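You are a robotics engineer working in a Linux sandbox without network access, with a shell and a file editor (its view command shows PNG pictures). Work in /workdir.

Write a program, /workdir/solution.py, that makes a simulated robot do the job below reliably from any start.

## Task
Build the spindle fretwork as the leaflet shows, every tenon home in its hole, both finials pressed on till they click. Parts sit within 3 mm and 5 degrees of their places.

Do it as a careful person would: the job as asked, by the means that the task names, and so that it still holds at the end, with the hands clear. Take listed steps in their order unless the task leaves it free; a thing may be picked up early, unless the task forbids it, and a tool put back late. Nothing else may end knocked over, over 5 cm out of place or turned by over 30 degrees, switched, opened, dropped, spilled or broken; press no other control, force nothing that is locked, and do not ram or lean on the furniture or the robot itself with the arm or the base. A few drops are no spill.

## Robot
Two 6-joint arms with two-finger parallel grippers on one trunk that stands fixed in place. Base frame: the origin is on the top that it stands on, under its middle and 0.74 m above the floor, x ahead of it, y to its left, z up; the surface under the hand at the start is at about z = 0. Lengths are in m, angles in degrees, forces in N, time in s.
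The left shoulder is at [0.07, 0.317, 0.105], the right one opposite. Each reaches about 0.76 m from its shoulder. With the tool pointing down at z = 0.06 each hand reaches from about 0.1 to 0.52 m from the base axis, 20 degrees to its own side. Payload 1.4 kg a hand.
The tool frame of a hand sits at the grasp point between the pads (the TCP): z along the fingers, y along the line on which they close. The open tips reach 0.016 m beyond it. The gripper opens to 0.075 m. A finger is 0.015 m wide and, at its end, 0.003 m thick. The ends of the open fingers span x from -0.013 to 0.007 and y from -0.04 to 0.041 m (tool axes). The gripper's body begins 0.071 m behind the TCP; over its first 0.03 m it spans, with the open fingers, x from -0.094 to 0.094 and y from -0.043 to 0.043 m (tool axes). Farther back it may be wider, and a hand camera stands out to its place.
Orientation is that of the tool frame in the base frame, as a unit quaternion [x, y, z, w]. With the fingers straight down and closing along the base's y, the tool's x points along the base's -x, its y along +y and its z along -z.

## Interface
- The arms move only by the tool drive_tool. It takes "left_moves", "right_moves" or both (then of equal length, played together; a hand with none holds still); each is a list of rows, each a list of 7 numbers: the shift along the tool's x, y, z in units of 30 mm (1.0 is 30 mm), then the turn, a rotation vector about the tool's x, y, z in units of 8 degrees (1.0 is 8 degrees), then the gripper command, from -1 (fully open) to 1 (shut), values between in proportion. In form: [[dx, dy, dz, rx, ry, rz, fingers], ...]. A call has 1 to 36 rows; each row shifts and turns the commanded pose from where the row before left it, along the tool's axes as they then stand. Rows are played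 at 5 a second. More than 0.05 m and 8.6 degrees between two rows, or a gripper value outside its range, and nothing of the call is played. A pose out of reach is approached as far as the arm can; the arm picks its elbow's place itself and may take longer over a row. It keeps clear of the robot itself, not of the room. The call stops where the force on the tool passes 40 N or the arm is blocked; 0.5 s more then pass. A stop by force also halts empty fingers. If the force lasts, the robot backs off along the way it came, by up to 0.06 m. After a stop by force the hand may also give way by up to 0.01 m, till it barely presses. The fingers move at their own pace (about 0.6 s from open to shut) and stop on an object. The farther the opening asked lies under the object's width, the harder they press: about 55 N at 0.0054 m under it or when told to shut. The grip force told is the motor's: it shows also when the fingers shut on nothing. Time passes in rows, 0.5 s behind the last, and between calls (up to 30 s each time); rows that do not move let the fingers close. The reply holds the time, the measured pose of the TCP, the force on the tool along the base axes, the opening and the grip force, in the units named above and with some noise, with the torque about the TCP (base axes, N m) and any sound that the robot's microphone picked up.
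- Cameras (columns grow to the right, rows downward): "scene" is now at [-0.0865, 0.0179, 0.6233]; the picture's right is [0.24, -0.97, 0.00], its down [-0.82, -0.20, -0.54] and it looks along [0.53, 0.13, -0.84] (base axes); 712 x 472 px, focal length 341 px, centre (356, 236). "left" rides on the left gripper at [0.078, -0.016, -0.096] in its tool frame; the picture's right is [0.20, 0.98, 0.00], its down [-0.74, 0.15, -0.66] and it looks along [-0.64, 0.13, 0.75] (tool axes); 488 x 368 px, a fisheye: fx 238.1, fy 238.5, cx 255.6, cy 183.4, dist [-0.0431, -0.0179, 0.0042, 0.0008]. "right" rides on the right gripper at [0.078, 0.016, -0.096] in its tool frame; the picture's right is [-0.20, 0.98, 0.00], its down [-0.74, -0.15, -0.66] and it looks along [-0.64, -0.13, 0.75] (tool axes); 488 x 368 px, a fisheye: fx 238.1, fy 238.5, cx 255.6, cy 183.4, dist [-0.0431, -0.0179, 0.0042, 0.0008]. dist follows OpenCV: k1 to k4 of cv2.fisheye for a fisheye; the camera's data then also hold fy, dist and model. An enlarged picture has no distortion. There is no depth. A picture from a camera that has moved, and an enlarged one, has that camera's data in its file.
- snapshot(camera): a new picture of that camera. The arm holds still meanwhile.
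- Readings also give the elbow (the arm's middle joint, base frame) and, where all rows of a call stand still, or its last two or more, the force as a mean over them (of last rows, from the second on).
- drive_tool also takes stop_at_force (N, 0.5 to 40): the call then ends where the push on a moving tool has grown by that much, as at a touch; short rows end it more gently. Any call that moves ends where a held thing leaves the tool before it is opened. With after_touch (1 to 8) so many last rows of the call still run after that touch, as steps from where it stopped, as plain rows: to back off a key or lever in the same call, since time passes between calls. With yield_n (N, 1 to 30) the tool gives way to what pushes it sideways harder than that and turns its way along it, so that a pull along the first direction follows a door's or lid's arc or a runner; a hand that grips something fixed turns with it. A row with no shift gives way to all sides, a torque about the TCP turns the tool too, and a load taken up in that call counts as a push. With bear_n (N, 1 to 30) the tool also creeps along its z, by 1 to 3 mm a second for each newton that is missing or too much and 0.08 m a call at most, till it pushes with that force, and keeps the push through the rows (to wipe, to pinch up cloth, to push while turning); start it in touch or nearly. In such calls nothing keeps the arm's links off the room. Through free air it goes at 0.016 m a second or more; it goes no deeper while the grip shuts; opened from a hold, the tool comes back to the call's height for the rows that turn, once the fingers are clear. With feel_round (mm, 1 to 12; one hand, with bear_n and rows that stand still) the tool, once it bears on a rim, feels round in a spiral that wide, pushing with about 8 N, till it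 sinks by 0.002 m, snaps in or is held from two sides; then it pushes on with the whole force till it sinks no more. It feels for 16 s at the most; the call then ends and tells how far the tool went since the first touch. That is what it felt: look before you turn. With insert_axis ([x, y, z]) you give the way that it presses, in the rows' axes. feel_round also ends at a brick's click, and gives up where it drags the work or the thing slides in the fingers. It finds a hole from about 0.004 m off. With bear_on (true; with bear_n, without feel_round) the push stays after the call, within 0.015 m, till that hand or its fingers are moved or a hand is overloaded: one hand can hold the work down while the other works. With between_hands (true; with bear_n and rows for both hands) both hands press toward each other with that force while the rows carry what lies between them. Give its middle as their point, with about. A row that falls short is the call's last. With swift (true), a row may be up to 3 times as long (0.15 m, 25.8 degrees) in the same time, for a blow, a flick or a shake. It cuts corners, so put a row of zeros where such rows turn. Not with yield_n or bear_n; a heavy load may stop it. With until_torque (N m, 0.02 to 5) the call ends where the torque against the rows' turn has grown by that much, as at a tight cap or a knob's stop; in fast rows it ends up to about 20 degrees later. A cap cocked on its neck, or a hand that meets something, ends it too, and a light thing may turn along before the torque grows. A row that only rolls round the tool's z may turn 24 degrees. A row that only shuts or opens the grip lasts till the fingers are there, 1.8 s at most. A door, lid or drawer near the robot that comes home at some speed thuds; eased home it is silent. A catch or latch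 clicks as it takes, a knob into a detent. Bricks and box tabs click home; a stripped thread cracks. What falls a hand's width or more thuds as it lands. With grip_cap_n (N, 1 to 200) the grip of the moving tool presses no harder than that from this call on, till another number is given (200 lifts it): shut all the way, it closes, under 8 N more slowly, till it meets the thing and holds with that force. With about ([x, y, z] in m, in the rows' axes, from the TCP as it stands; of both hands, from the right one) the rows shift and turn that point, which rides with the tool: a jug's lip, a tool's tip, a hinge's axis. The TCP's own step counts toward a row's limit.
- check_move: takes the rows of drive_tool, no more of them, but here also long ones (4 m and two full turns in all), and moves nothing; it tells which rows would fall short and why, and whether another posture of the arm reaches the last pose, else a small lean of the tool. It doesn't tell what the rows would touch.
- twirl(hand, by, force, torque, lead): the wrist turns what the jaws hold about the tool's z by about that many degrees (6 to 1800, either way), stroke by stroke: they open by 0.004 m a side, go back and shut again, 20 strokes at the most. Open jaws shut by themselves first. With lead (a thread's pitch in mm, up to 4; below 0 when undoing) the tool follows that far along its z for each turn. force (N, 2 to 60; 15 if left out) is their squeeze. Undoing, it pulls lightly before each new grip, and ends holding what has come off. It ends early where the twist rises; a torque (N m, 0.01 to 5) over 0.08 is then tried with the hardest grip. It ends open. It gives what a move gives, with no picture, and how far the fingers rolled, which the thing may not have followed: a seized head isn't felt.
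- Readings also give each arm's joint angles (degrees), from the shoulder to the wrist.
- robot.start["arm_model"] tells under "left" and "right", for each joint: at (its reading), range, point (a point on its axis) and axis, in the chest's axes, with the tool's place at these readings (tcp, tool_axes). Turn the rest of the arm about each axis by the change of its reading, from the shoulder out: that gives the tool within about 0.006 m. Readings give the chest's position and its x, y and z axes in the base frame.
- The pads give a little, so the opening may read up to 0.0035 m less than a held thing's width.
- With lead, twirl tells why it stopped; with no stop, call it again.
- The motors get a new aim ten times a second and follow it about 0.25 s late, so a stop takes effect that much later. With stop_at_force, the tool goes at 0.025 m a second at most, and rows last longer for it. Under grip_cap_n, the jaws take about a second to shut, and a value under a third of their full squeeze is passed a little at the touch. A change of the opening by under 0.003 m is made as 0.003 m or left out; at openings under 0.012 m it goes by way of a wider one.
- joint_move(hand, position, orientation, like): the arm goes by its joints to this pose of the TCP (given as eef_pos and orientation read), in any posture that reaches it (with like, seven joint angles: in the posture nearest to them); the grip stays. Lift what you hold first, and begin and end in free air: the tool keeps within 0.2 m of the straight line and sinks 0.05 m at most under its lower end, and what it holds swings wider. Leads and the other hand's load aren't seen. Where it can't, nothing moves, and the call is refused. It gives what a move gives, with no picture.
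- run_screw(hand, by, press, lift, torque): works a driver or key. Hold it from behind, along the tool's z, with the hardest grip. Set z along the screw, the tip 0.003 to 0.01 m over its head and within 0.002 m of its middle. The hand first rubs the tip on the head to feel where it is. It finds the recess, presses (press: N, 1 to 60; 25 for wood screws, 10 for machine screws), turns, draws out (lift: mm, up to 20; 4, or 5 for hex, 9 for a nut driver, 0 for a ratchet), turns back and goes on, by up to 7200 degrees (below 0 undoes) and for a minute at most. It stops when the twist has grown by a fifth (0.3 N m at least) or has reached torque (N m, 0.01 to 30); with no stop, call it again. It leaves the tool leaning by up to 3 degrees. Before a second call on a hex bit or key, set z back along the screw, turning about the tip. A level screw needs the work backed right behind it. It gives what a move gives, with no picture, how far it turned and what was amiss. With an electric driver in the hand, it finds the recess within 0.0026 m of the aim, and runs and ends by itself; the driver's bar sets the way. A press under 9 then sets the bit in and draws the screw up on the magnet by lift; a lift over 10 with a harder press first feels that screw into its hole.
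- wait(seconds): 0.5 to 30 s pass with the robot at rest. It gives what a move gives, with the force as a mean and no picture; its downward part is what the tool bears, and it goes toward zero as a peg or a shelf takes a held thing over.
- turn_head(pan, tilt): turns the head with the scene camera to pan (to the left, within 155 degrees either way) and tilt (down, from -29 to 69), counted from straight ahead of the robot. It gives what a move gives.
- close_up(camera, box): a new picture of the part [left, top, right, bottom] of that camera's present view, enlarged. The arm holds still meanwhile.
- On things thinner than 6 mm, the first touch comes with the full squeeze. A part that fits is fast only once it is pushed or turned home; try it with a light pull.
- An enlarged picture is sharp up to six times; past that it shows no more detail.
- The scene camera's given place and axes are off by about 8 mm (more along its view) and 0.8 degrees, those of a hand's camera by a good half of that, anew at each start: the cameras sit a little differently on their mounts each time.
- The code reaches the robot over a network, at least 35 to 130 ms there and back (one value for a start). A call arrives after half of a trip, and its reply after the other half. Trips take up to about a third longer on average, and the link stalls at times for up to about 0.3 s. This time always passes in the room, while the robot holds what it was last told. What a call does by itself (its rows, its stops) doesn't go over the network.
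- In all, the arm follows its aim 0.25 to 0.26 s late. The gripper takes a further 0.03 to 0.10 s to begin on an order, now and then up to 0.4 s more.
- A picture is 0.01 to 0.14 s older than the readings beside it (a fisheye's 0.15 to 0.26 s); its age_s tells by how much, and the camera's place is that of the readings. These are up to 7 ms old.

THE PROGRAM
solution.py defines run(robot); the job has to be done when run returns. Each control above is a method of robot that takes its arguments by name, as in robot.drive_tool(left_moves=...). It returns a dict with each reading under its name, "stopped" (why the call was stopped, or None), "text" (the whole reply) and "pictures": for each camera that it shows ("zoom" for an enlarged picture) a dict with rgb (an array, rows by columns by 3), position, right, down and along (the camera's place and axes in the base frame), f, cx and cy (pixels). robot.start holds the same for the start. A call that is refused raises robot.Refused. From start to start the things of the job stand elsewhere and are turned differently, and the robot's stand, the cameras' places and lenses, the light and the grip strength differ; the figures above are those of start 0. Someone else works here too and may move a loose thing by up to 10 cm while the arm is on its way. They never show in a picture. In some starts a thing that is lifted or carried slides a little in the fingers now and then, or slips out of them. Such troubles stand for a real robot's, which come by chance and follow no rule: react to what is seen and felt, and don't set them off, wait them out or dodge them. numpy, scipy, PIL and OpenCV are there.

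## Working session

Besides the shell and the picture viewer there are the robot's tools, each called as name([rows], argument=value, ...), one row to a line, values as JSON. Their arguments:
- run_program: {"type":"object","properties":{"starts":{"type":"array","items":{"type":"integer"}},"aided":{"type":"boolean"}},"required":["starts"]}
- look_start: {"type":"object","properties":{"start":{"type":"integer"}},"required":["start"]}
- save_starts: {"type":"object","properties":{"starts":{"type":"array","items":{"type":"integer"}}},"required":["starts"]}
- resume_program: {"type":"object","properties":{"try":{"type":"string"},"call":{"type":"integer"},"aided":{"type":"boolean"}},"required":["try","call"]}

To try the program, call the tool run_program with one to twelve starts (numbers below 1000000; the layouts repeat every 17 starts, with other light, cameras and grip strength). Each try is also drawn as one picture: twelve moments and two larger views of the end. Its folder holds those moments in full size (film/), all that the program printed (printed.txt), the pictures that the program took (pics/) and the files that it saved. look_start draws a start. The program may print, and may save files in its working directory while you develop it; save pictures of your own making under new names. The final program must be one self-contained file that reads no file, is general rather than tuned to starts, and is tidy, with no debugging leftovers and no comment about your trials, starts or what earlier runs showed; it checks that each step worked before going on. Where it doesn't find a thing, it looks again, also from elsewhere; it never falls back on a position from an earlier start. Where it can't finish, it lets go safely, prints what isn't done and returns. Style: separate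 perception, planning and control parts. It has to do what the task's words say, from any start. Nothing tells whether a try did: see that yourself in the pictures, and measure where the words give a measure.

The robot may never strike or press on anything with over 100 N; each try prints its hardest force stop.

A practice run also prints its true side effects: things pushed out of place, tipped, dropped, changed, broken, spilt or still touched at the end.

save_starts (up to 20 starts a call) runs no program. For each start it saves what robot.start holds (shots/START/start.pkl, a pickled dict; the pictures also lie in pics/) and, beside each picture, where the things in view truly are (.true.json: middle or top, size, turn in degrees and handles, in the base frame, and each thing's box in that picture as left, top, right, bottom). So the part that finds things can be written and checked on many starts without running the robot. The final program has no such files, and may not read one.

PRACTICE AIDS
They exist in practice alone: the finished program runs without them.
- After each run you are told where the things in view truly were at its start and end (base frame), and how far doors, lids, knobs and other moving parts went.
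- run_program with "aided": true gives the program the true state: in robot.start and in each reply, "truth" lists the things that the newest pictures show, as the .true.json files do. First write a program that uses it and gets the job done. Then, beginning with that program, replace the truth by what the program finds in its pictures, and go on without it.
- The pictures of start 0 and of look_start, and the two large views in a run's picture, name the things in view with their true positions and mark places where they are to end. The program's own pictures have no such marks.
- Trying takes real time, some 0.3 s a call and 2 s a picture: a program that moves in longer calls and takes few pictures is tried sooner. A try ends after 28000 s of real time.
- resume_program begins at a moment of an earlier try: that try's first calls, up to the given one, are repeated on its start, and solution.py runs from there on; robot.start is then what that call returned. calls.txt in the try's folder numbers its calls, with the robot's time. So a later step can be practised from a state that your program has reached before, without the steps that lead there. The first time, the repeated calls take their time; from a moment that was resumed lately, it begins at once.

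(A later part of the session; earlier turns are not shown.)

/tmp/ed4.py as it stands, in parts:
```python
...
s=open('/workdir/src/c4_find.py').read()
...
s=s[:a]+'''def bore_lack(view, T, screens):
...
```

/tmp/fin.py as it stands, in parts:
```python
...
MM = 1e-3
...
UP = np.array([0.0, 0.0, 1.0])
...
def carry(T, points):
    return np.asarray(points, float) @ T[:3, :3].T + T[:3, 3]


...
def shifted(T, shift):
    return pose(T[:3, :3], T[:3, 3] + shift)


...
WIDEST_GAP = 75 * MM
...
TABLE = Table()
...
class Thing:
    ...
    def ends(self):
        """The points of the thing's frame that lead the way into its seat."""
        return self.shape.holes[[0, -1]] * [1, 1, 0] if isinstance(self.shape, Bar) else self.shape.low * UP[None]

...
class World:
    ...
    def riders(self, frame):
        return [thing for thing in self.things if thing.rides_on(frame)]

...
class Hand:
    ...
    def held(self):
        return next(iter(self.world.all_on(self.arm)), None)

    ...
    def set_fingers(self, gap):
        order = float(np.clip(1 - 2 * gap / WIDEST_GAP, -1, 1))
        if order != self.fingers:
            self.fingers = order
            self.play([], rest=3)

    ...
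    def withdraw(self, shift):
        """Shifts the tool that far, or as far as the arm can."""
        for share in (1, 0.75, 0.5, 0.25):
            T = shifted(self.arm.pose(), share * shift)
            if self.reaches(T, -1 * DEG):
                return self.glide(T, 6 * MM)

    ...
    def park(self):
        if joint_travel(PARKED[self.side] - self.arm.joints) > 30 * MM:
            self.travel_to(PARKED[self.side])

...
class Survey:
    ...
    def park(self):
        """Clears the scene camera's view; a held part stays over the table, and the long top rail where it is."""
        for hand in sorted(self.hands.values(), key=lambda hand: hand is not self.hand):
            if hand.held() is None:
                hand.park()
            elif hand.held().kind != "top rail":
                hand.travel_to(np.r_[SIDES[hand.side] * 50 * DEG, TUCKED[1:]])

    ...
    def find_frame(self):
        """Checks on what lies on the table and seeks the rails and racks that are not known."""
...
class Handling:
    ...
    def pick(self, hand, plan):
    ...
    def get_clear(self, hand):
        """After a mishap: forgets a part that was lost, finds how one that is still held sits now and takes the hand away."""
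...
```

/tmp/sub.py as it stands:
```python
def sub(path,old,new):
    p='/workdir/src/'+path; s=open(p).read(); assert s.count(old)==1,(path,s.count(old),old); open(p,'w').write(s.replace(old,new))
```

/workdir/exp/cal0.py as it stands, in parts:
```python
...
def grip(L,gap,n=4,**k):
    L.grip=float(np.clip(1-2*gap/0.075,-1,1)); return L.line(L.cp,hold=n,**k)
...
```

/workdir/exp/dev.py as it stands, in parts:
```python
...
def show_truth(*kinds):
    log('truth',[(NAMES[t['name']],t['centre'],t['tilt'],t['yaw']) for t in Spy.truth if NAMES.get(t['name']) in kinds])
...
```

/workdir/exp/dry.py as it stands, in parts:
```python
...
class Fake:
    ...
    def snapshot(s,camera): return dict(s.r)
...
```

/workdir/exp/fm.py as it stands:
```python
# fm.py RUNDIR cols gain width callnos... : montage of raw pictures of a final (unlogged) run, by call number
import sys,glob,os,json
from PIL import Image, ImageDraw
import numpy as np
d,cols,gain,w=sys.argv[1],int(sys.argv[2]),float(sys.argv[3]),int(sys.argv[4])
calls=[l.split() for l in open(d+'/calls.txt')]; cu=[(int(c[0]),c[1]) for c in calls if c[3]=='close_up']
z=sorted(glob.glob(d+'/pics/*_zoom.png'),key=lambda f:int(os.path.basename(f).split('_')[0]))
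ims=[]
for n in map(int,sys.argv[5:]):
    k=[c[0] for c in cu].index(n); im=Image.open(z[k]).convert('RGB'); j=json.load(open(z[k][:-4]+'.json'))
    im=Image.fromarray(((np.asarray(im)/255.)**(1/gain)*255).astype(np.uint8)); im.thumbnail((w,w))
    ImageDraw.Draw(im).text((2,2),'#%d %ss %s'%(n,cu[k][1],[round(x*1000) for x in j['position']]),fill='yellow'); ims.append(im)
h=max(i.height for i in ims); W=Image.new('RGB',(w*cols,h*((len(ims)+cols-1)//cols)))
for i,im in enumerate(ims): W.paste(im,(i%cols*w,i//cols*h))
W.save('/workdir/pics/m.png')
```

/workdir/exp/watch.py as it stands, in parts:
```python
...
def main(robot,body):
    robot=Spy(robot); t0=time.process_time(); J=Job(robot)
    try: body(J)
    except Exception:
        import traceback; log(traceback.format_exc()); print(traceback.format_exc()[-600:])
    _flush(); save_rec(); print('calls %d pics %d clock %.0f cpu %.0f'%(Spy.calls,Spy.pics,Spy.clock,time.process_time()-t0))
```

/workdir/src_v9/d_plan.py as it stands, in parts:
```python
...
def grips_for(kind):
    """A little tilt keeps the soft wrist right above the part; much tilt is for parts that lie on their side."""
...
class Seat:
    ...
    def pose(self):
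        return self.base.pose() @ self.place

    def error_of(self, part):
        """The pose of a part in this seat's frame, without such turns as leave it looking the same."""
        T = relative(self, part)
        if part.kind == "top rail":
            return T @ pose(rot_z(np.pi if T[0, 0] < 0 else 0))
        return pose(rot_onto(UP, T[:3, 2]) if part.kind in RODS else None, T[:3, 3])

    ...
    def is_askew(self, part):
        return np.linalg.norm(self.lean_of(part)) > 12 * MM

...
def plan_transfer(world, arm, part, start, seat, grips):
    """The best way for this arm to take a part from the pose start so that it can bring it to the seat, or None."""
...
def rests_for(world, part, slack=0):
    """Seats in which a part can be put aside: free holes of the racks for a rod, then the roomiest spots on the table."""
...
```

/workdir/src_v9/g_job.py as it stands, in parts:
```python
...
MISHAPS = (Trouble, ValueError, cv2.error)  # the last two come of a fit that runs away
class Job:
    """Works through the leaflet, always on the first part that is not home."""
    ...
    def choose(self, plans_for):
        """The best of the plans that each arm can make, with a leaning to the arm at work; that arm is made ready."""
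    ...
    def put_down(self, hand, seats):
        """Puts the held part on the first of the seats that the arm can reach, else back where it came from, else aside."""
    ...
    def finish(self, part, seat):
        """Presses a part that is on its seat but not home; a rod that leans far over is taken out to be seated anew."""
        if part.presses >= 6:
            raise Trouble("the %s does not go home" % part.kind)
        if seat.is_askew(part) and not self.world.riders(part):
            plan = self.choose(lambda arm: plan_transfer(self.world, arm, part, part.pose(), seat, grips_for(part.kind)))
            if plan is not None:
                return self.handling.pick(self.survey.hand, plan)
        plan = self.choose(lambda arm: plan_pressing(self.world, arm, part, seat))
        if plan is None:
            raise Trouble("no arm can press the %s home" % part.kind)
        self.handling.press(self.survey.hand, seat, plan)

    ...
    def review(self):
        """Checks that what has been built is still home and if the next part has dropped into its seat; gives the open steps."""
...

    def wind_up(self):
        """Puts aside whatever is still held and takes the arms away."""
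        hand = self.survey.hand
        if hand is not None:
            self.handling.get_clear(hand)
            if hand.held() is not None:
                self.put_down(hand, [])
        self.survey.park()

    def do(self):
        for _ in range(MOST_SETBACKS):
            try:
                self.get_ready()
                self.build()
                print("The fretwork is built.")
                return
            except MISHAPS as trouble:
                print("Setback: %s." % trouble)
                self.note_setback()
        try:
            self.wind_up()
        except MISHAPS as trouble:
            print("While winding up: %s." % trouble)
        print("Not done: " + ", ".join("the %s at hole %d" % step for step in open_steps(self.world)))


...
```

View /workdir/pics/m.png

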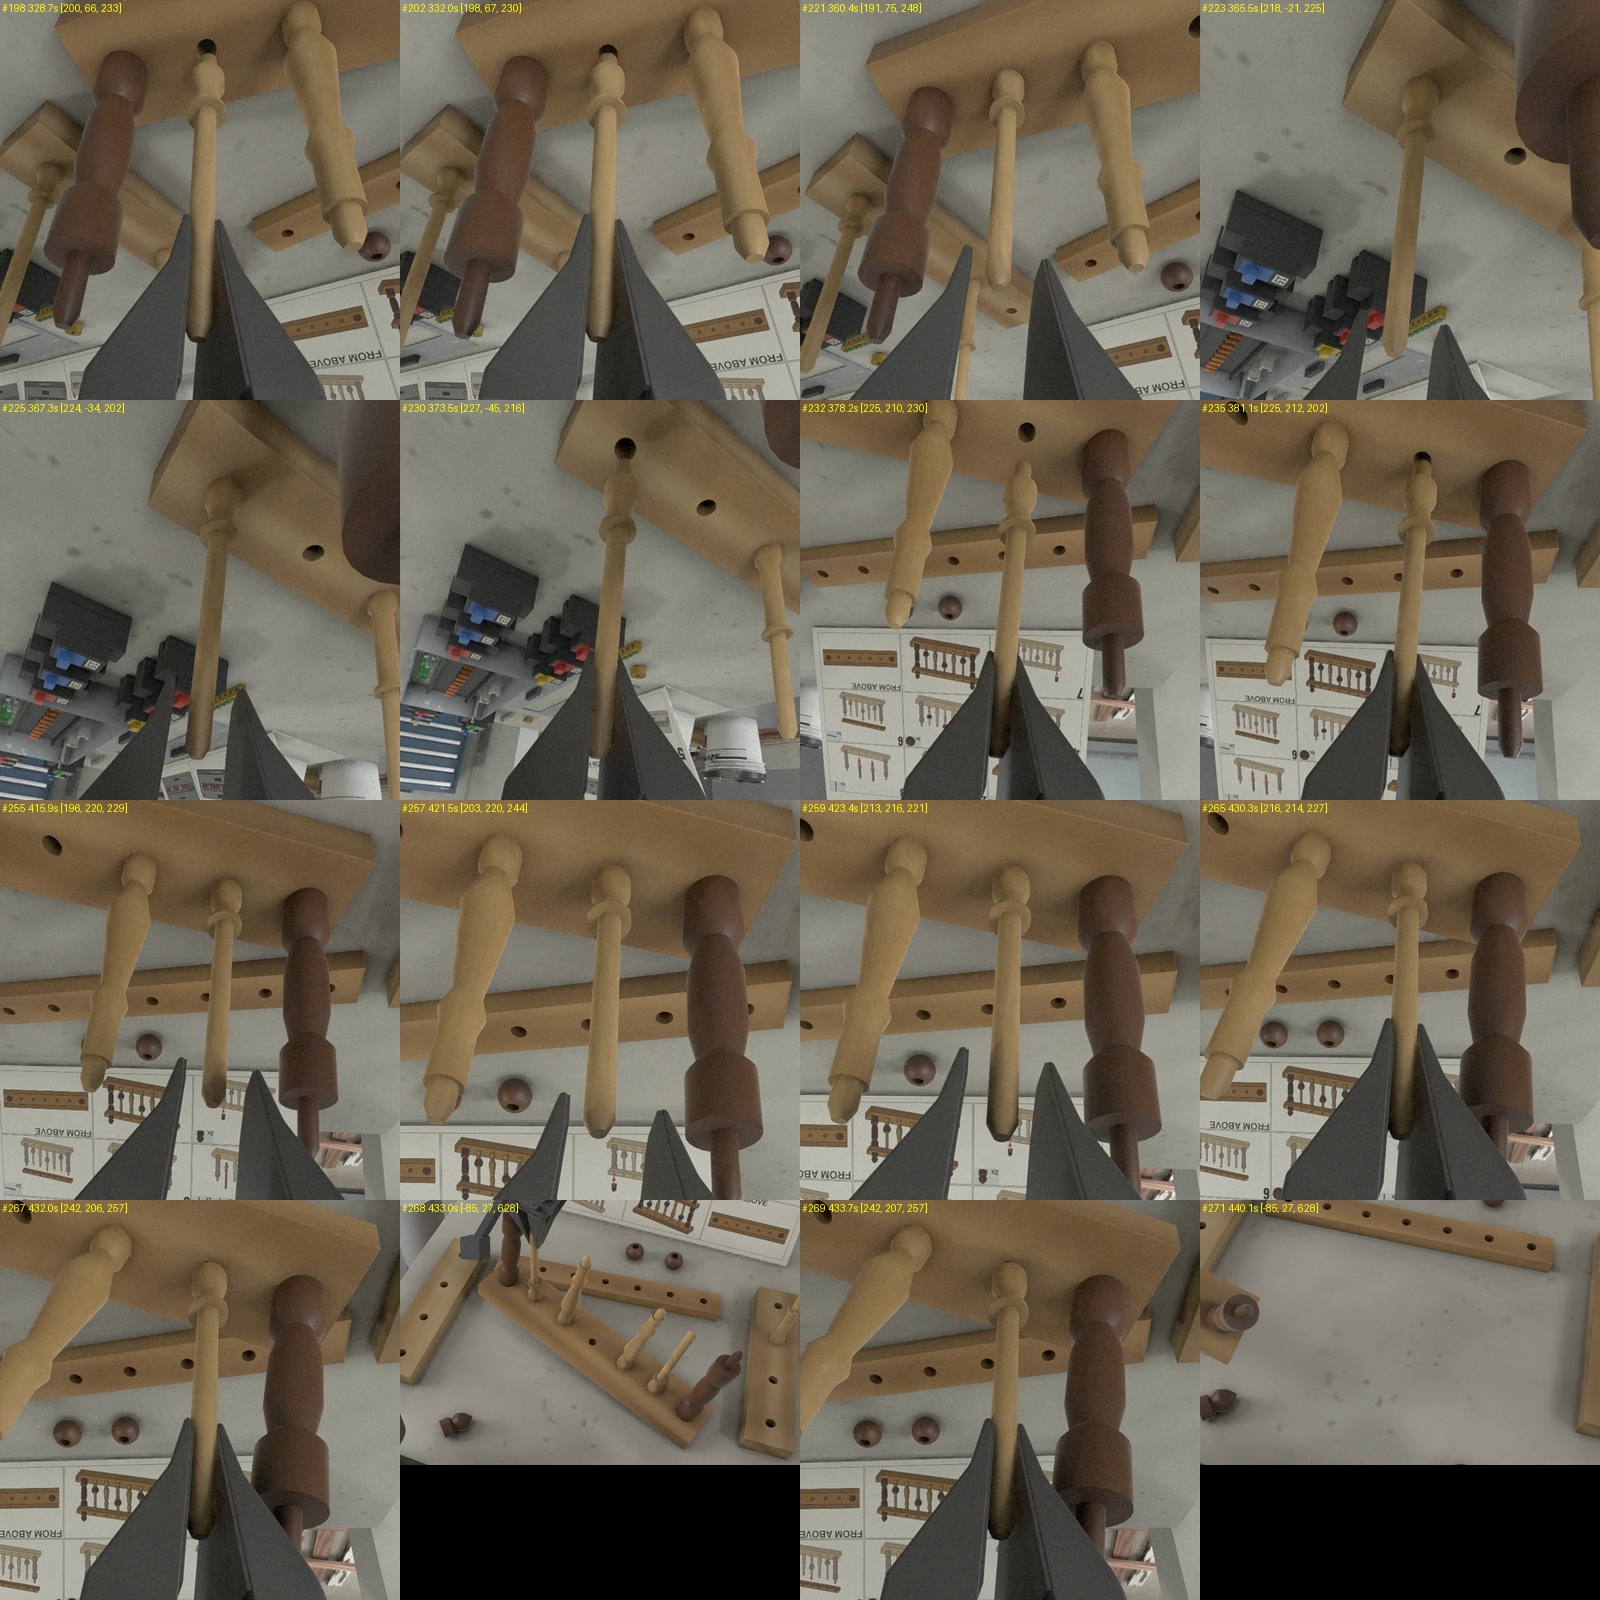

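```bash
cd /workdir; python3 exp/fm.py runs/035_start93 3 1.4 600 221 255 257 265 267 268; sed -n '/^class Seat/,/^def /p' src/d_plan.py | head -70
```

```text
class Seat:
    """Where a part belongs: a place on its base, entered from above over the stroke (mm) and let go of at the slack."""

    def __init__(self, kind, base, place, stroke, slack=0.0):
        self.kind, self.base, self.place = kind, base, place
        self.stroke, self.slack, self.unknowns = stroke * MM, slack * MM, base.unknowns

    def pose(self):
        return self.base.pose() @ self.place

    def error_of(self, part):
        """The pose of a part in this seat's frame, without such turns as leave it looking the same."""
        T = relative(self, part)
        if part.kind == "top rail":
            return T @ pose(rot_z(np.pi if T[0, 0] < 0 else 0))
        return pose(rot_onto(UP, T[:3, 2]) if part.kind in RODS else None, T[:3, 3])

    def heights_of(self, part):
        """How far a part, or each end of a rail, stands above this seat."""
        return carry(self.error_of(part), part.ends() * [1, 1, 0])[:, 2]

    def height_of(self, part):
        return self.heights_of(part).max()

    def lean_of(self, part):
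        """Which way and how far the tip of a rod stands aside from where the top rail is to meet it."""
        return carry(self.error_of(part), 143 * MM * UP) * [1, 1, 0] * (part.kind in RODS)

    def is_askew(self, part):
        return np.linalg.norm(self.lean_of(part)) > 12 * MM

    def tool_at(self, plan):
        """The tool's pose for pressing a part, shifted to where that part is now."""
        point = carry(plan.tool, plan.grip.contact)
        return self.pose() @ shifted(plan.tool, carry(self.error_of(plan.part), point) - point)

    def tool_for(self, part, height, like):
        """The tool's pose, turned as little as can be from like, that has a held part at a height above this seat."""
        held, goal = part.place.value, self.pose()
        R = like[:3, :3] @ held[:3, :3]
        for axis in (2, 0) if isinstance(part.shape, Bar) else (2,):
            R = rot_onto(R[:, axis], goal[:3, axis] * np.sign(R[:, axis] @ goal[:3, axis])) @ R
        return pose(R, goal[:3, 3] + height * (UP if self.base is TABLE else goal[:3, 2])) @ inverse(held)


# The leaflet's steps: each part and the hole of the bottom rail that it goes into or over.
STEPS = (("post", 1), ("post", 7), ("spindle", 3), ("spindle", 5), ("low dowel", 2), ("low dowel", 6), ("high dowel", 4),
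         ("ball", 2), ("ball", 4), ("ball", 6), ("top rail", 4), ("finial", 1), ("finial", 7))
ROD_IN_HOLE = {hole: kind for kind, hole in STEPS if kind in RODS}
COLLARS = {"low dowel": 30, "high dowel": 72}


def seat_for(world, kind, hole):
```

View /workdir/pics/m.png

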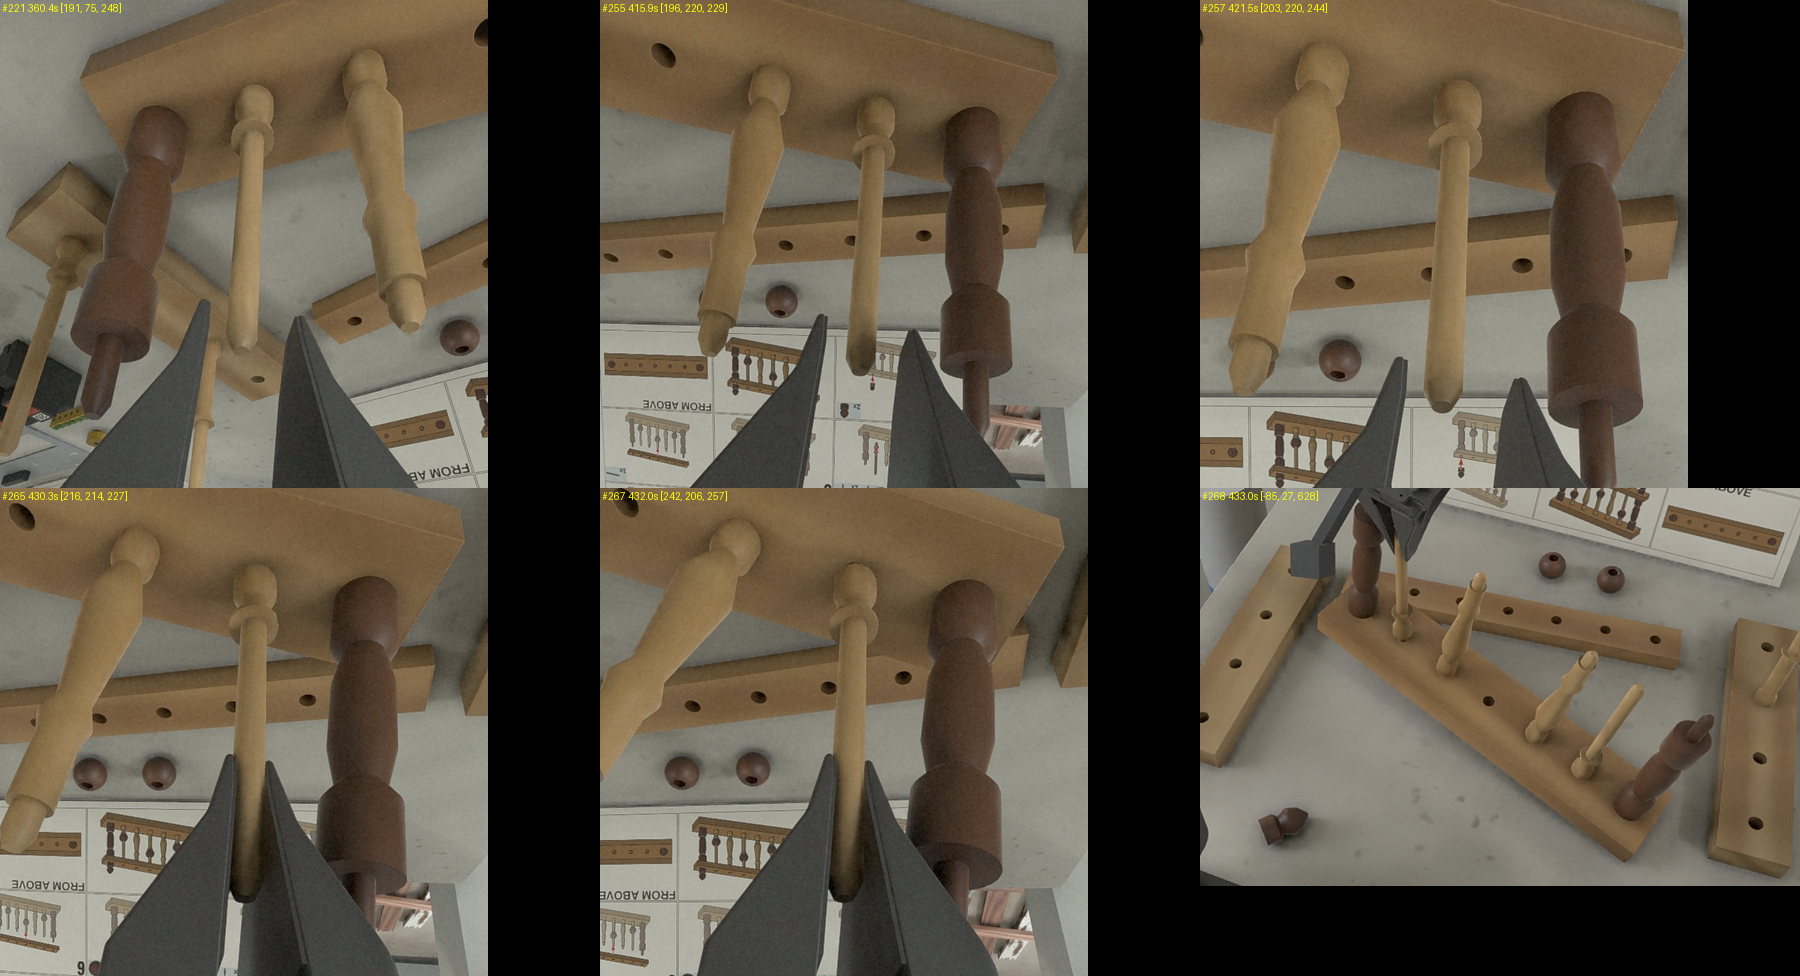

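```bash
cd /workdir; cat exp/dev.py exp/watch.py exp/full.py; sed -n '/^class Arm/,/def balls_at/p' src/c2_belief.py
```

```text
# ---- dev wrapper ----
import pickle, time, base64, zlib
np.set_printoptions(precision=1,suppress=True,linewidth=200)
NAMES={'wide bottom rail':'bottom rail','narrow top rail':'top rail','drilled offcut':'rack','dark end post':'post','turned spindle':'spindle','low collar dowel':'low dowel','high collar dowel':'high dowel','drilled ball':'ball','acorn finial':'finial'}
LOG=open('log.txt','w')
def log(*a): print('#%d'%Spy.calls,*a,file=LOG,flush=True)
class Spy:
    clock=0; calls=0; truth=[]; pics=0; cur=None; last=None
    def __init__(s,robot): s._r=robot; s.start=robot.start; s.Refused=robot.Refused; Spy.truth=robot.start.get('truth') or []
    def __getattr__(s,n):
        f=getattr(s._r,n)
        def g(**k):
            r=f(**k); Spy.calls+=1
            if r.get('truth'): Spy.truth=r['truth']
            Spy.clock=r.get('clock',Spy.clock)
            extra=[l for l in r['text'].split('\n') if l.strip() and not l.startswith(('left_','right_','chest','stops so far','head','left j','right j','clock'))]
            if n=='drive_tool' and extra: log('!!',extra)
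            return r
        return g
def _flush():
    if Spy.cur is not None:
        n,img,txt,_=Spy.cur
        for i,t in enumerate(txt[:14]): cv2.putText(img,t,(3,12+13*i),0,0.42,(255,255,255),1,cv2.LINE_AA)
        cv2.imwrite('ov%04d.jpg'%n,img[...,::-1],[1,88]); Spy.cur=None
_shoot=Eyes.shoot_box
def shoot_box(self,camera,low,high):
    _flush(); v=_shoot(self,camera,low,high); Spy.pics+=1
    Spy.cur=(Spy.calls,((np.clip(v.rgb,0,255)/255.)**0.75*255).astype(np.uint8).copy(),['#%d %s f%d'%(Spy.calls,camera.name,v.focal)],v); return v
Eyes.shoot_box=shoot_box
def _paint(view,kind,f,screens,t):
    if Spy.cur and Spy.cur[3] is view:
        Spy.cur[2].append(t); tr=Trace(view,SHAPES[kind],f.T,screens)
        for q in tr.pixels: cv2.circle(Spy.cur[1],tuple(np.round(q*16).astype(int)),11,(0,255,0) if f.good else (255,0,0),-1,cv2.LINE_AA,4)
_fit=Eyes.fit
def fit(self,view,camera,thing,leeway=None):
    f=_fit(self,view,camera,thing,leeway)
    if f.in_sight:
        d=pose_log(inverse(relative(camera,thing))@f.T)
        t='%s%s q%.2f n%d s%.0f d%.1f/%.1f'%(thing.kind,'' if leeway is None else '+',f.quality,f.edges,f.surprise,np.linalg.norm(d[:3]+np.cross(d[3:],thing.shape.middle))/MM,np.linalg.norm(d[3:])/DEG)
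        log('   fit',camera.name[0],t,'' if f.good else 'NO'); _paint(view,thing.kind,f,self.world.screens(camera,thing),t)
    return f
Eyes.fit=fit
_try=Eyes.try_out
def try_out(self,view,camera,parent,guesses,screens):
    if not guesses: return []
    fits=_try(self,view,camera,parent,guesses,screens); k=int(np.argmax([f.merit for f in fits])); f=fits[k]
    by={}
    for g,x in zip(guesses,fits): by[g[0]]=max(by.get(g[0],-9),x.merit)
    t='%s q%.2f n%d s%.0f o%.2f'%(guesses[k][0],f.quality,f.edges,f.surprise,f.open_share)
    log('   try',camera.name[0],t,(camera.pose()@f.T)[:3,3]/MM,' '.join('%s:%.2f'%(a[:4],b) for a,b in by.items()) if len(by)>1 else '','' if f.good else 'NO'); _paint(view,guesses[k][0],f,screens,t)
    return fits
Eyes.try_out=try_out
def show_truth(*kinds):
    log('truth',[(NAMES[t['name']],t['centre'],t['tilt'],t['yaw']) for t in Spy.truth if NAMES.get(t['name']) in kinds])
def show_cal(w,side):
    a=w.arms[side]; c=w.cameras[side]; sd=np.sqrt(np.diag(w.belief.cov))
    log('cal',side,'off',a.offsets.value/DEG,sd[a.offsets.rows]/DEG)
def tilt_of(g): return round((180-np.degrees(np.arctan2(g.tool[0,2],g.tool[2,2]))+180)%360-180)
def compare(w,truth):
    out=[]; left=list(w.things)
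    for t in {(t['name'],tuple(t['centre'])):t for t in truth if t['name'] in NAMES}.values():
        c=[x for x in left if x.kind==NAMES[t['name']] and np.linalg.norm(x.middle()-t['centre'])<.03]
        if c: x=min(c,key=lambda x:np.linalg.norm(x.middle()-t['centre'])); left.remove(x); out.append('%s %.0f'%(x.kind[:4],np.linalg.norm(x.middle()-t['centre'])/MM))
        else: out.append('MISSING %s %s'%(t['name'],t['centre']))
    return ', '.join(out+['EXTRA %s %s'%(x.kind,x.middle()/MM) for x in left if x.kind!='rack'])
# ---- recorder ----
REC={'fits':[],'joints':[]}
_align=align
def _desc(sh):
    for k,v in SHAPES.items():
        if v is sh: return k
    return ('cloud',sh.balls.astype(np.float32)) if isinstance(sh,Cloud) else ('hull',sh.corners.astype(np.float32))
def align(view,shape,expected,cov,screens=()):
    f=_align(view,shape,expected,cov,screens)
    if f.in_sight:
        import inspect; who=[fr.function for fr in inspect.stack(0)[1:7]]
        if 'find_loose' not in who or f.merit>.6:
            REC['fits'].append(dict(call=Spy.calls,pic=Spy.pics,kind=_desc(shape),expected=expected,cov=cov,screens=[(_desc(s),T) for s,T in screens if not isinstance(s,Cloud) or len(REC['fits'])<0],T=f.T,q=f.quality,s=f.surprise,who=who,balance=getattr(view,'bal',None)))
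    return f
_vi=View.__init__
def _vinit(s,p,b): _vi(s,p,b); s.bal=b
View.__init__=_vinit
_play=Hand.play
def play(s,readings,rest=1,start=None,**o):
    if not hasattr(s,'cmd'): s.cmd=s.arm.reading()
    if len(readings): s.cmd=s.cmd@inverse(s.arm.reading() if start is None else start)@readings[-1]
    _play(s,readings,rest,start,**o)
    import inspect
    REC['joints'].append((Spy.calls,s.side,joints_for(s.side,s.cmd),s.arm.joints,s.force(),len(readings),rest,[fr.function for fr in inspect.stack(0)[1:4]],joints_for(s.side,readings[-1]) if len(readings) else None))
Hand.play=play
def save_rec(): pickle.dump(REC,open('rec.pkl','wb'))


def wrap(cls,name,before=None,after=None):
    f=getattr(cls,name)
    def g(self,*a,**k):
        if before: before(self,*a,**k)
        try: r=f(self,*a,**k)
        except Trouble as t:
            if not getattr(t,'logged',0): t.logged=1; log('TROUBLE in',name,t)
            raise
        if after: after(r,self,*a,**k)
        return r
    setattr(cls,name,g)
def pl(p): return '%s %s tilt%d w%d merit %.1f at %s'%(p.arm.side,p.part.kind,tilt_of(p.grip),p.grip.width/MM,p.merit,p.part.middle()/MM)
def near_truth(part):
    c=[t for t in Spy.truth if NAMES.get(t['name'])==part.kind]
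    if not c: return ''
    t=min(c,key=lambda t:np.linalg.norm(part.middle()-t['centre']))
    return 'TRUE %s tilt %s'%(np.array(t['centre'])/MM,t.get('tilt'))
wrap(Job,'advance',lambda s,k,h:log('== advance',k,h,'t=%.0f'%Spy.clock))
wrap(Job,'get_ready',lambda s:log('== get_ready'),lambda r,s:log('RESULT',compare(s.world,Spy.truth)))
wrap(Job,'review',lambda s:log('== review'),lambda r,s:log('open',r[:3]))
wrap(Job,'move_aside',lambda s,p,seat,l:log('move_aside',p.kind,'early' if l is not s.world else ''))
wrap(Survey,'learn_arm',lambda s,h:log('learn',h.side),lambda r,s,h:show_cal(s.world,h.side))
wrap(Survey,'search',lambda s,k:log('search',{a:len(s.world.all_of(a)) for a,b in k.items() if len(s.world.all_of(a))<b}))
def _picked(r,s,h,p):
    log('picked gap %.1f'%(h.arm.gap/MM),'off',(carry(p.part.place.value,carry(p.tool,p.grip.contact))-p.grip.contact)/MM,'axis %.1f'%(angle_between(p.part.place.value[:3,2],inverse(p.tool)[:3,2])/DEG))
wrap(Handling,'pick',lambda s,h,p:log('pick',pl(p)),_picked)
class P: seated=None; steps=[]; seat=None
def _put(s,h,seat,p): P.seat=seat; log('put',pl(p),'->',seat.pose()[:3,3]/MM)
wrap(Handling,'put',_put)
wrap(Handling,'press',lambda s,h,seat,p:log('press',pl(p)))
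wrap(Handling,'line_up')
def _held(r,s,h,part,base=TABLE):
    seat=P.seat
    if base is not TABLE: log('  over seat',carry(relative(seat,part),part.ends()).ravel()/MM,'lean %.1f'%(angle_between(seat.pose()[:3,2],part.pose()[:3,2])/DEG),'doubt %.1f'%(np.sqrt(np.trace(s.belief.predict(seat,part)[1][:2,:2]))/MM))
wrap(Handling,'sight_held',None,_held)
wrap(Handling,'judge',None,lambda r,s,v,c,part,seat:log('  judge',c.name,part.kind,r,'h',seat.heights_of(part)/MM,'tip',seat.lean_of(part)[:2]/MM if part.kind in RODS else '','home',part.home,'clicked' if part.clicked else '',near_truth(part)))
def _push0(s,seated,point,end,firm,most,steps=50,gentle_to=0): P.seated,P.point,P.steps=seated,point,[]
wrap(Hand,'push',_push0,lambda r,s,seated,point,end,firm,most,steps=50,gentle_to=0:log('  push end %.1f firm %.0f most %.0f -> %.1f |'%(end/MM,firm,most,r/MM),' '.join(P.steps)))
def _re(r,s,a,b):
    m=s.miss(P.seated,P.point)/MM; m=m[m[:,2].argmax()]; P.steps.append('%.1f:%.0fN(%.0f,%.0f;%.0f)'%(m[2],s.force(),m[0],m[1],angle_between(s.arm.pose()[:3,2],P.seated[:3,2])/DEG))
wrap(Hand,'reaim',None,_re)
wrap(Hand,'travel_to')
wrap(Handling,'thread')
wrap(Survey,'look_closer',lambda s,p:log('look_closer',p.kind,p.middle()/MM))

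wrap(Handling,'lower_rail',None,lambda r,s,h,rail,seat,*a:log('  lowered',seat.heights_of(rail)/MM,'at',seat.error_of(rail)[:2,3]/MM,'leans',' '.join('%.1f,%.1f'%tuple(q.lean_of(occupant(s.world,q))[:2]/MM) for q in (seat_for(s.world,ROD_IN_HOLE[k],k) for k in range(1,8)))))
def main(robot,body):
    robot=Spy(robot); t0=time.process_time(); J=Job(robot)
    try: body(J)
    except Exception:
        import traceback; log(traceback.format_exc()); print(traceback.format_exc()[-600:])
    _flush(); save_rec(); print('calls %d pics %d clock %.0f cpu %.0f'%(Spy.calls,Spy.pics,Spy.clock,time.process_time()-t0))
MOST_SETBACKS=6
def run(robot): main(robot,Job.do)
class Arm:
    """Where a tool truly is: its readings, plus joint offsets, a shifted foot and a drift that comes with moving."""

    DRIFT = spread(1.4, 0.28)

    def __init__(self, belief, side, readings):
        self.belief, self.side, self.gap, self.learnt = belief, side, readings[side + "_finger_gap"], False
        self.offsets = belief.add(np.zeros(6), np.diag(np.array([1.0, 1.0, 1.2, 3.2, 1.8, 3.0]) * DEG) ** 2)
        self.foot = belief.add(pose(p=arm_foot(side)), spread((16, 7, 7), (0.35, 0.6, 0.1)))
        self.drift = belief.add(np.eye(4), self.DRIFT)
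        self.unknowns = (self.offsets, self.foot, self.drift)
        # These errors largely cancel at the finger tips in a working posture.
        self.joints = AT_WORK
        belief.fuse(TABLE, self, self.pose(), np.diag([1, 1, 1, 0, 0, 0]) / (6 * MM) ** 2, np.zeros(6))
        self.joints = joints_for(side, self.read_tool(readings))

    def read_tool(self, readings):
        turn = Rotation.from_quat(readings[self.side + "_orientation"]).as_matrix()
        return pose(turn, readings[self.side + "_eef_pos"])

    def reading(self):
        return tool_pose(self.side, self.joints)

    def moved_to(self, reading):
        joints = joints_for(self.side, reading)
        if joints is not None:
            share = np.exp(-np.linalg.norm(joints - self.joints) / (45 * DEG))
            self.drift.value = blend(np.eye(4), self.drift.value, share)
            self.belief.fade(self.drift, share, self.DRIFT)
            self.joints = joints

    def footing(self):
        return self.foot.value @ pose(p=-arm_foot(self.side))

    def pose(self):
        return self.footing() @ tool_pose(self.side, self.joints + self.offsets.value) @ self.drift.value

    def joints_at(self, T):
        """The joint readings at which the tool truly has pose T, or None."""
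        joints = joints_for(self.side, inverse(self.footing()) @ T @ inverse(self.drift.value))
        return None if joints is None else joints - self.offsets.value

    def balls_at(self, joints, gap, load=()):
```

```bash
cd /workdir; sed -n '/^class Grip/,/^class Seat/p' src/d_plan.py; sed -n '/^def seat_for/,/^def plan_relay/p' src/d_plan.py
```

```text
class Grip:
    """A way to hold a part: a point of it (mm) lies between the pads, depth beyond the TCP; the tilt counts from its z."""

    def __init__(self, point, depth, tilt_deg, width, merit, roll_deg=0, pinch=True):
        self.contact = np.array([0 if pinch else 4, 0, depth]) * MM
        self.tool = pose(rot_y(np.pi - tilt_deg * DEG) @ rot_z(roll_deg * DEG), np.array(point) * MM) @ pose(p=-self.contact)
        self.tilt, self.width, self.merit, self.pinch = tilt_deg * DEG, width * MM, merit, pinch
        self.opening = self.width + (16 if pinch else 7) * MM


def grips_for(kind):
    """A little tilt keeps the soft wrist right above the part; much tilt is for parts that lie on their side."""
    if kind == "top rail":
        return [Grip((along, 0, 9), 9.5, tilt, 40, -abs(along) / 40 - abs(tilt) / 60)
                for along in range(-125, 126, 25) for tilt in (-32, -20, 10, 20, 32)]
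    steep = (55, 62, 70, 80, 90, -90, -80, -70)
    if kind == "finial":
        return [Grip((0, 0, 7), 6.5, tilt, 24, -abs(abs(tilt) - 70) / 25) for tilt in steep]
    if kind == "ball":
        return [Grip((0, 0, 0), 5.5, tilt, 29, -abs(tilt - 22) / 15) for tilt in (12, 16, 20, 25, 30, 36, 45, *steep[:5])]
    height, width = {"post": (112, 28), "spindle": (119, 14)}.get(kind, (114, 10))
    return ([Grip((0, 0, height), 0, tilt, width, -(abs(tilt - 14) / 12) ** 1.7) for tilt in (12, 16, 20, 25, 30, 38)]
            + [Grip((0, 0, height), 5 if kind == "post" else 11, tilt, width, -3 - abs(tilt) / 30) for tilt in steep])


# Further places by which a lying rod can be held: height and width (mm).
WAISTS = {"post": ((13, 28), (65, 24.8)), "spindle": ((6, 17.6), (40, 23), (96, 18)),
          "low dowel": ((4, 17.6), (55, 10), (85, 10)), "high dowel": ((4, 17.6), (40, 13), (90, 10))}


def spare_grips(kind):
    """Further grips that will do for moving a part to a better spot; at a pinch, a finial can be held end to end."""
    if kind == "ball":
        return ([Grip((0, 0, 0), 5.5, tilt, 29, -1) for tilt in (-53, -45, -37, -30, -20, -10, 0, 6)]
                + [Grip((0, 0, 0), 5.5, tilt, 29, -6, roll) for tilt in (45, 65, 85) for roll in (-135, -90, -45, 45, 90, 135)])
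    if kind in RODS:
        return [Grip((0, 0, height), max(16.5 - width / 2, 5), tilt, width, -4 - abs(height - 60) / 40 - abs(abs(tilt) - 90) / 30)
                for height, width in WAISTS[kind] for tilt in (-115, -90, -65, 65, 90, 115)]
    if kind == "top rail":
        return []
    depths = ((7, 0), (11, -1.5))
    return ([Grip((0, 0, 7), depth, sign * tilt, 24, merit - abs(tilt - 90) / 40)
             for depth, merit in depths for tilt in range(34, 150, 7) for sign in (-1, 1)]
            + [Grip((0, 0, 20.5), depth, 90, 41, merit - 7, roll) for depth, merit in depths for roll in (-90, 90)])


def presses_for(part):
    """Ways to bear on a part on its seat; a ball is pushed by the finger tips astride its dowel, tilted to clear the palm."""
    kind = part.kind
    if kind == "ball":
        least = 28 if part.parent.kind == "low dowel" else 11
        return [Grip((0, 0, 13), 16.5, least + more, 12.5, -more / 4, pinch=False) for more in range(0, 16, 3)]
    if kind == "top rail":
        return [Grip((along, 0, 9), 9.5, tilt, 40, -abs(tilt) / 20) for along in range(-125, 126, 25) for tilt in (-20, 10, 20, 32)]
    height, width = {"finial": (22, 24), "post": (112, 28), "spindle": (119, 14)}.get(kind, (126, 10))
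    return [Grip((0, 0, height), 0, tilt, width, -abs(tilt - 11) / 4) for tilt in (9, 11, 13, 15, 17, 20, 24, 30)]


def twins(kind):
    """The turns that leave a part looking the same."""
    turns = [pose(rot_z(a * DEG)) for a in range(0, 360, 180 if kind == "top rail" else 10)]
    return turns + [turn @ pose(rot_x(np.pi)) for turn in turns] if kind == "ball" else turns


def backed_off(tool, distance=BACK_OFF):
    return shifted(tool, -distance * tool[:3, 2])


def approach(tool):
    return [tool, backed_off(tool, BACK_OFF / 2), backed_off(tool)]


def best_station(obstacles, ways, least=1.5 * MM, bonus=lambda number: 0):
    """Of several ways (lists of tool poses), the roomiest that is unlike those that failed: (merit, its number), or None."""
    arm, numbers, postures = obstacles.arm, [], []
    for number, way in enumerate(ways):
        joints = list(itertools.takewhile(lambda found: found is not None, map(arm.joints_at, way)))
        if len(joints) == len(way):
            numbers.append(number)
            postures.append(joints)
    if not numbers:
        return None
    postures = np.array(postures)
    room = joint_room(arm.side, postures).min(1)
    usable = room > (1 * DEG if least else -1 * DEG)
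    if not usable.any():
        return None
    numbers, postures, room = np.array(numbers)[usable], postures[usable], room[usable]
    clearance, fenced = obstacles.clearance(postures.reshape(-1, 6), 4.0).reshape(2, len(postures), -1).min(2)
    merit = (-6 * np.exp(-clearance / (4 * MM)) - 2 * np.exp(-room / (3 * DEG)) + np.minimum(fenced, 0) / (15 * MM)
             - (postures[:, 0, 4] / (45 * DEG)) ** 2 - 0.4 * (postures[:, 0, 5] / (90 * DEG)) ** 2)
    merit += [bonus(k) - sum(5 * np.exp(-stride(ways[k][0], tool) / 0.12) for tool in obstacles.failures) for k in numbers]
    merit[clearance < least] = -np.inf
    return (merit.max(), numbers[merit.argmax()]) if np.isfinite(merit.max()) else None


class Seat:
def seat_for(world, kind, hole):
    """The seat of a step, or None while what it rests on is missing."""
    rails = world.all_of("bottom rail")
    if not rails:
        return None
    if kind in RODS:
        return Seat(kind, rails[0], pose(p=rails[0].shape.holes[hole - 1]), 19)
    if kind == "top rail":
        return Seat(kind, rails[0], pose(p=154 * MM * UP), 30)
    rod = occupant(world, seat_for(world, ROD_IN_HOLE[hole], hole))
    if rod is None:
        return None
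    if kind == "finial":
        return Seat(kind, rod, pose(p=148 * MM * UP), 12, 3.5)
    collar = COLLARS[rod.kind]
    return Seat(kind, rod, pose(p=(collar + 13) * MM * UP), 143 - collar, 98 - collar)


def occupant(world, seat):
    parts = world.all_on(seat.base) if seat else []
    return next((part for part in parts if part.kind == seat.kind and np.linalg.norm(relative(seat, part)[:2, 3]) < 15 * MM), None)


def seat_over_tips(world, seat):
    """The top rail's seat as it is entered over the rods between the posts: shifted to midway between their leans."""
    seats = [seat_for(world, kind, hole) for hole, kind in ROD_IN_HOLE.items() if kind != "post"]
    leans = np.array([inner.lean_of(occupant(world, inner)) for inner in seats])
    return Seat(seat.kind, seat.base, shifted(seat.place, (leans.min(0) + leans.max(0)) / 2), 13)


def open_steps(world):
    parts = [occupant(world, seat_for(world, *step)) for step in STEPS]
    return [step for step, part in zip(STEPS, parts) if part is None or not part.home]


def foreseen(world, step):
    """The world as it will be when that step is due."""
    later, steps = copy.copy(world), STEPS[:STEPS.index(step)]
    used = [part for kind, _ in steps if kind != step[0] for part in world.free_parts(kind)]
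    later.things = [thing for thing in world.things if thing not in used]
    for seat in (seat_for(later, *earlier) for earlier in steps):
        if occupant(later, seat) is None:
            later.things.append(Thing(seat.kind, seat.base, Unknown(seat.place, 0)))
    return later


class Plan:
    """One arm's way to go about a part: the grip and the tool's pose in the frame of the part or of its seat."""

    def __init__(self, arm, part, grip, tool, merit):
        self.arm, self.part, self.grip, self.tool, self.merit = arm, part, grip, tool, merit


def best_plan(plans):
    return max(filter(None, plans), key=lambda plan: plan.merit, default=None)


def plan_taking(world, arm, part, start, grip):
    """The best way to take up a part that lies at the pose start with this grip, or None."""
    tools = [turn @ grip.tool for turn in twins(part.kind) if (start @ turn @ grip.tool)[2, 2] < -0.3]
    obstacles = Obstacles(world, arm, grip.opening, loaded=False, ignore=[part]).add(part.shape, start)
    lift = (31 if part.kind in RODS and start[2, 2] > 0.9 else 12) * MM * UP
    best = best_station(obstacles, [approach(start @ tool) + [shifted(start @ tool, lift)] for tool in tools])
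    return best and Plan(arm, part, grip, tools[best[1]], best[0])


def plan_leaving(world, arm, part, seat, grip, tool, room=2 * DEG):
    """The best way to seat a part held like that (the tool's pose in its frame) with some room for the joints, or None."""
    released = shifted(seat.pose(), seat.slack * UP)
    tools, ways = [], []
    for turned in (turn @ tool for turn in twins(part.kind)):
        hover = arm.joints_at(shifted(seat.pose() @ turned, (seat.stroke + HOVER) * UP))
        if hover is not None and joint_room(arm.side, hover) > room:
            tools.append(turned)
            ways.append(approach(released @ turned))
    obstacles = Obstacles(world, arm, grip.opening, loaded=False, ignore=[part]).add(part.shape, released)
    best = best_station(obstacles, ways)
    return best and Plan(arm, part, grip, tools[best[1]], best[0])


def plan_transfer(world, arm, part, start, seat, grips):
    """The best way for this arm to take a part from the pose start so that it can bring it to the seat, or None."""
    plans = []
    for grip in grips:
        take = plan_taking(world, arm, part, start, grip)
        leave = take and plan_leaving(world, arm, part, seat, grip, take.tool)
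        if leave:
            plans.append(Plan(arm, part, grip, take.tool, grip.merit + take.merit + leave.merit))
    return best_plan(plans)


def plan_pressing(world, arm, part, seat):
    """The best way for this arm to press a part from where it is down into its seat, or None."""
    plans, touched = [], [part, part.parent] if part.kind == "ball" else [part]
    heights = np.maximum(seat.heights_of(part), 0)
    start, along = shifted(seat.pose(), heights.max() * UP), 0.7 * part.ends()[:, 0] @ heights / (heights.sum() + 2 * MM)
    for grip in presses_for(part):
        tools = [turn @ grip.tool for turn in twins(part.kind) if turn[2, 2] > 0]
        ways = [[T @ tool for T in (seat.pose(), blend(seat.pose(), start, 0.5), start)]
                + [backed_off(T @ tool, STEP_BACK) for T in (seat.pose(), start)] for tool in tools]
        best = best_station(Obstacles(world, arm, grip.opening, ignore=touched), ways,
                            bonus=lambda k: -abs(carry(tools[k], grip.contact)[0] - along) / (40 * MM))
        if best:
            plans.append(Plan(arm, part, grip, tools[best[1]], grip.merit + best[0]))
    return best_plan(plans)


def free_holes(world, rack):
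    return [hole for hole in rack.shape.holes
            if all(np.linalg.norm(rod.place.value[:2, 3] - hole[:2]) > 10 * MM for rod in world.all_on(rack))]


def is_tipped_ball(kind, T):
    """A ball that leans less than this rights itself."""
    return kind == "ball" and abs(T[2, 2]) < np.cos(20 * DEG)


def ways_to_lie(part):
    """The leans and headings (degrees) in which a part can be left on the table."""
    if part.kind == "top rail":
        return [(0, yaw) for yaw in range(0, 180, 12)]
    if part.kind != "ball":
        return [(90, yaw) for yaw in range(0, 360, 45)]
    leans = (17, np.arccos(abs(part.pose()[2, 2])) / DEG) if is_tipped_ball(part.kind, part.pose()) else ()
    return [(0, 0), *itertools.product(leans, range(0, 360, 45))]


def rests_for(world, part, slack=0):
    """Seats in which a part can be put aside: free holes of the racks for a rod, then the roomiest spots on the table."""
    racks = world.all_of("rack") if part.kind in RODS else []
    others = [thing for thing in world.things if thing is not part and thing.parent is TABLE]
    fence, balls, spots, rng = Fence(world.ground), part.shape.spheres(), [], np.random.default_rng(0)
    for spot, (lean, yaw) in itertools.product(WORK_AREA[8::12, ::12].reshape(-1, 3), ways_to_lie(part)):
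        T = pose(rot_z(yaw * DEG), spot) if part.kind == "top rail" else resting(part.kind, spot, lean * DEG, yaw * DEG, 0, 0)[1]
        points = carry(T, balls[:, :3])
        room = min([fence.distance(points).min() + 10 * MM] + [odd.distance(points).min() - 30 * MM for odd in (POLE, world.clutter)]
                   + [np.linalg.norm(points - arm_foot(side) * [1, 1, 0], axis=1).min() - 0.11 for side in SIDES]
                   + [thing.shape.distance(carry(inverse(thing.pose()), points)).min() for thing in others]) - balls[:, 3].max()
        if room > (10 if part.kind == "top rail" else 22) * MM:
            liking = min(room, 50 * MM) + 10 * MM * (rng.random() - is_tipped_ball(part.kind, T))
            spots.append((liking, Seat(part.kind, TABLE, T, 12 + slack, slack)))
    return ([Seat(part.kind, rack, pose(p=hole), 19) for rack in racks for hole in free_holes(world, rack)]
            + [seat for _, seat in sorted(spots, key=lambda spot: -spot[0])])


def ease_of_taking(world, part):
    """The merit of the best way to take up a part at all; the search ends at an easy one."""
    ease = -np.inf
    for arm, grip in itertools.product(world.arms.values(), grips_for(part.kind) + spare_grips(part.kind)):
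        plan = plan_taking(world, arm, part, part.pose(), grip) if ease < -3 else None
        ease = max(ease, plan.merit + grip.merit) if plan else ease
    return ease


def plan_relay(world, later, part, seat):
```

```bash
cd /tmp; python3 - <<'E'
from sub import sub
sub('d_plan.py','''        """The tool's pose for pressing a part, shifted to where that part is now."""
        point = carry(plan.tool, plan.grip.contact)
        return self.pose() @ shifted(plan.tool, carry(self.error_of(plan.part), point) - point)
''','''        """The tool's pose for pressing a part, shifted to where that part is now; it leans with a rod that is askew."""
        error, point = self.error_of(plan.part), carry(plan.tool, plan.grip.contact)
        return self.pose() @ (error @ plan.tool if self.is_askew(plan.part) else shifted(plan.tool, carry(error, point) - point))
''')
sub('d_plan.py','''    start, along = shifted(seat.pose(), heights.max() * UP), 0.7 * part.ends()[:, 0] @ heights / (heights.sum() + 2 * MM)
''','''    start = seat.pose() @ seat.error_of(part) if seat.is_askew(part) else shifted(seat.pose(), heights.max() * UP)
    along = 0.7 * part.ends()[:, 0] @ heights / (heights.sum() + 2 * MM)
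''')
sub('g_job.py','''        """Presses a part that is on its seat but not home; a rod that leans far over is taken out to be seated anew."""
''','''        """Presses a part that is on its seat but not home. It is never pulled out: a tight one would lift the whole work."""
''')
sub('g_job.py','''        if seat.is_askew(part) and not self.world.riders(part):
            plan = self.choose(lambda arm: plan_transfer(self.world, arm, part, part.pose(), seat, grips_for(part.kind)))
            if plan is not None:
                return self.handling.pick(self.survey.hand, plan)
''','')
sub('g_job.py','''    def wind_up(self):
        """Puts aside whatever is still held and takes the arms away."""
        hand = self.survey.hand
        if hand is not None:
            self.handling.get_clear(hand)
            if hand.held() is not None:
                self.put_down(hand, [])
        self.survey.park()
''','''    def wind_up(self, by_feel):
        """Puts aside whatever is still held, by feel on the bare table if told so, and takes the arms away."""
        hand = self.survey.hand
        if hand is not None:
            self.handling.get_clear(hand)
            if hand.held() is not None:
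                self.put_down(hand, [rest for rest in rests_for(self.world, hand.held()) if by_feel and rest.base is TABLE])
        self.survey.park()
''')
sub('g_job.py','''        try:
            self.wind_up()
        except MISHAPS as trouble:
            print("While winding up: %s." % trouble)
''','''        for by_feel in (False, True, True):
            try:
                self.wind_up(by_feel)
                break
            except MISHAPS as trouble:
                print("While winding up: %s." % trouble)
''')
E
cd /workdir; cat > exp/e43.py <<'E'

class Done(Exception): pass
_adv3=Job.advance
def advance(self,kind,hole):
    if kind in ('high dowel','ball'): raise Done()
    _adv3(self,kind,hole)
Job.advance=advance
def body(J):
    for h in J.survey.hands.values():
        h.risen=True; h.fingers=float(np.clip(1-2*h.arm.gap/WIDEST_GAP,-1,1))
    h=J.survey.hands['left']; h.withdraw(.05*UP); h.withdraw(.04*UP); h.set_fingers(WIDEST_GAP)
    show_truth('low dowel','bottom rail')
    J.survey.find_frame()
    for _ in range(7): J.review()
    try: J.do()
    except Done: J.survey.park(); J.review(); show_truth('low dowel','bottom rail'); print('rods done')
class Re:
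    def __init__(s,robot):
        s._r=robot; pics={}
        for cam in ('left','right','scene'):
            r=robot.snapshot(camera=cam); pics[cam]=r['pictures'][cam]
        s.start=dict(r); s.start['pictures']=pics
    def __getattr__(s,n): return getattr(s._r,n)
MOST_SETBACKS=4
def run(robot): main(Re(robot),body)
E
sh exp/mk.sh watch e43
```

```text
(no output)
```

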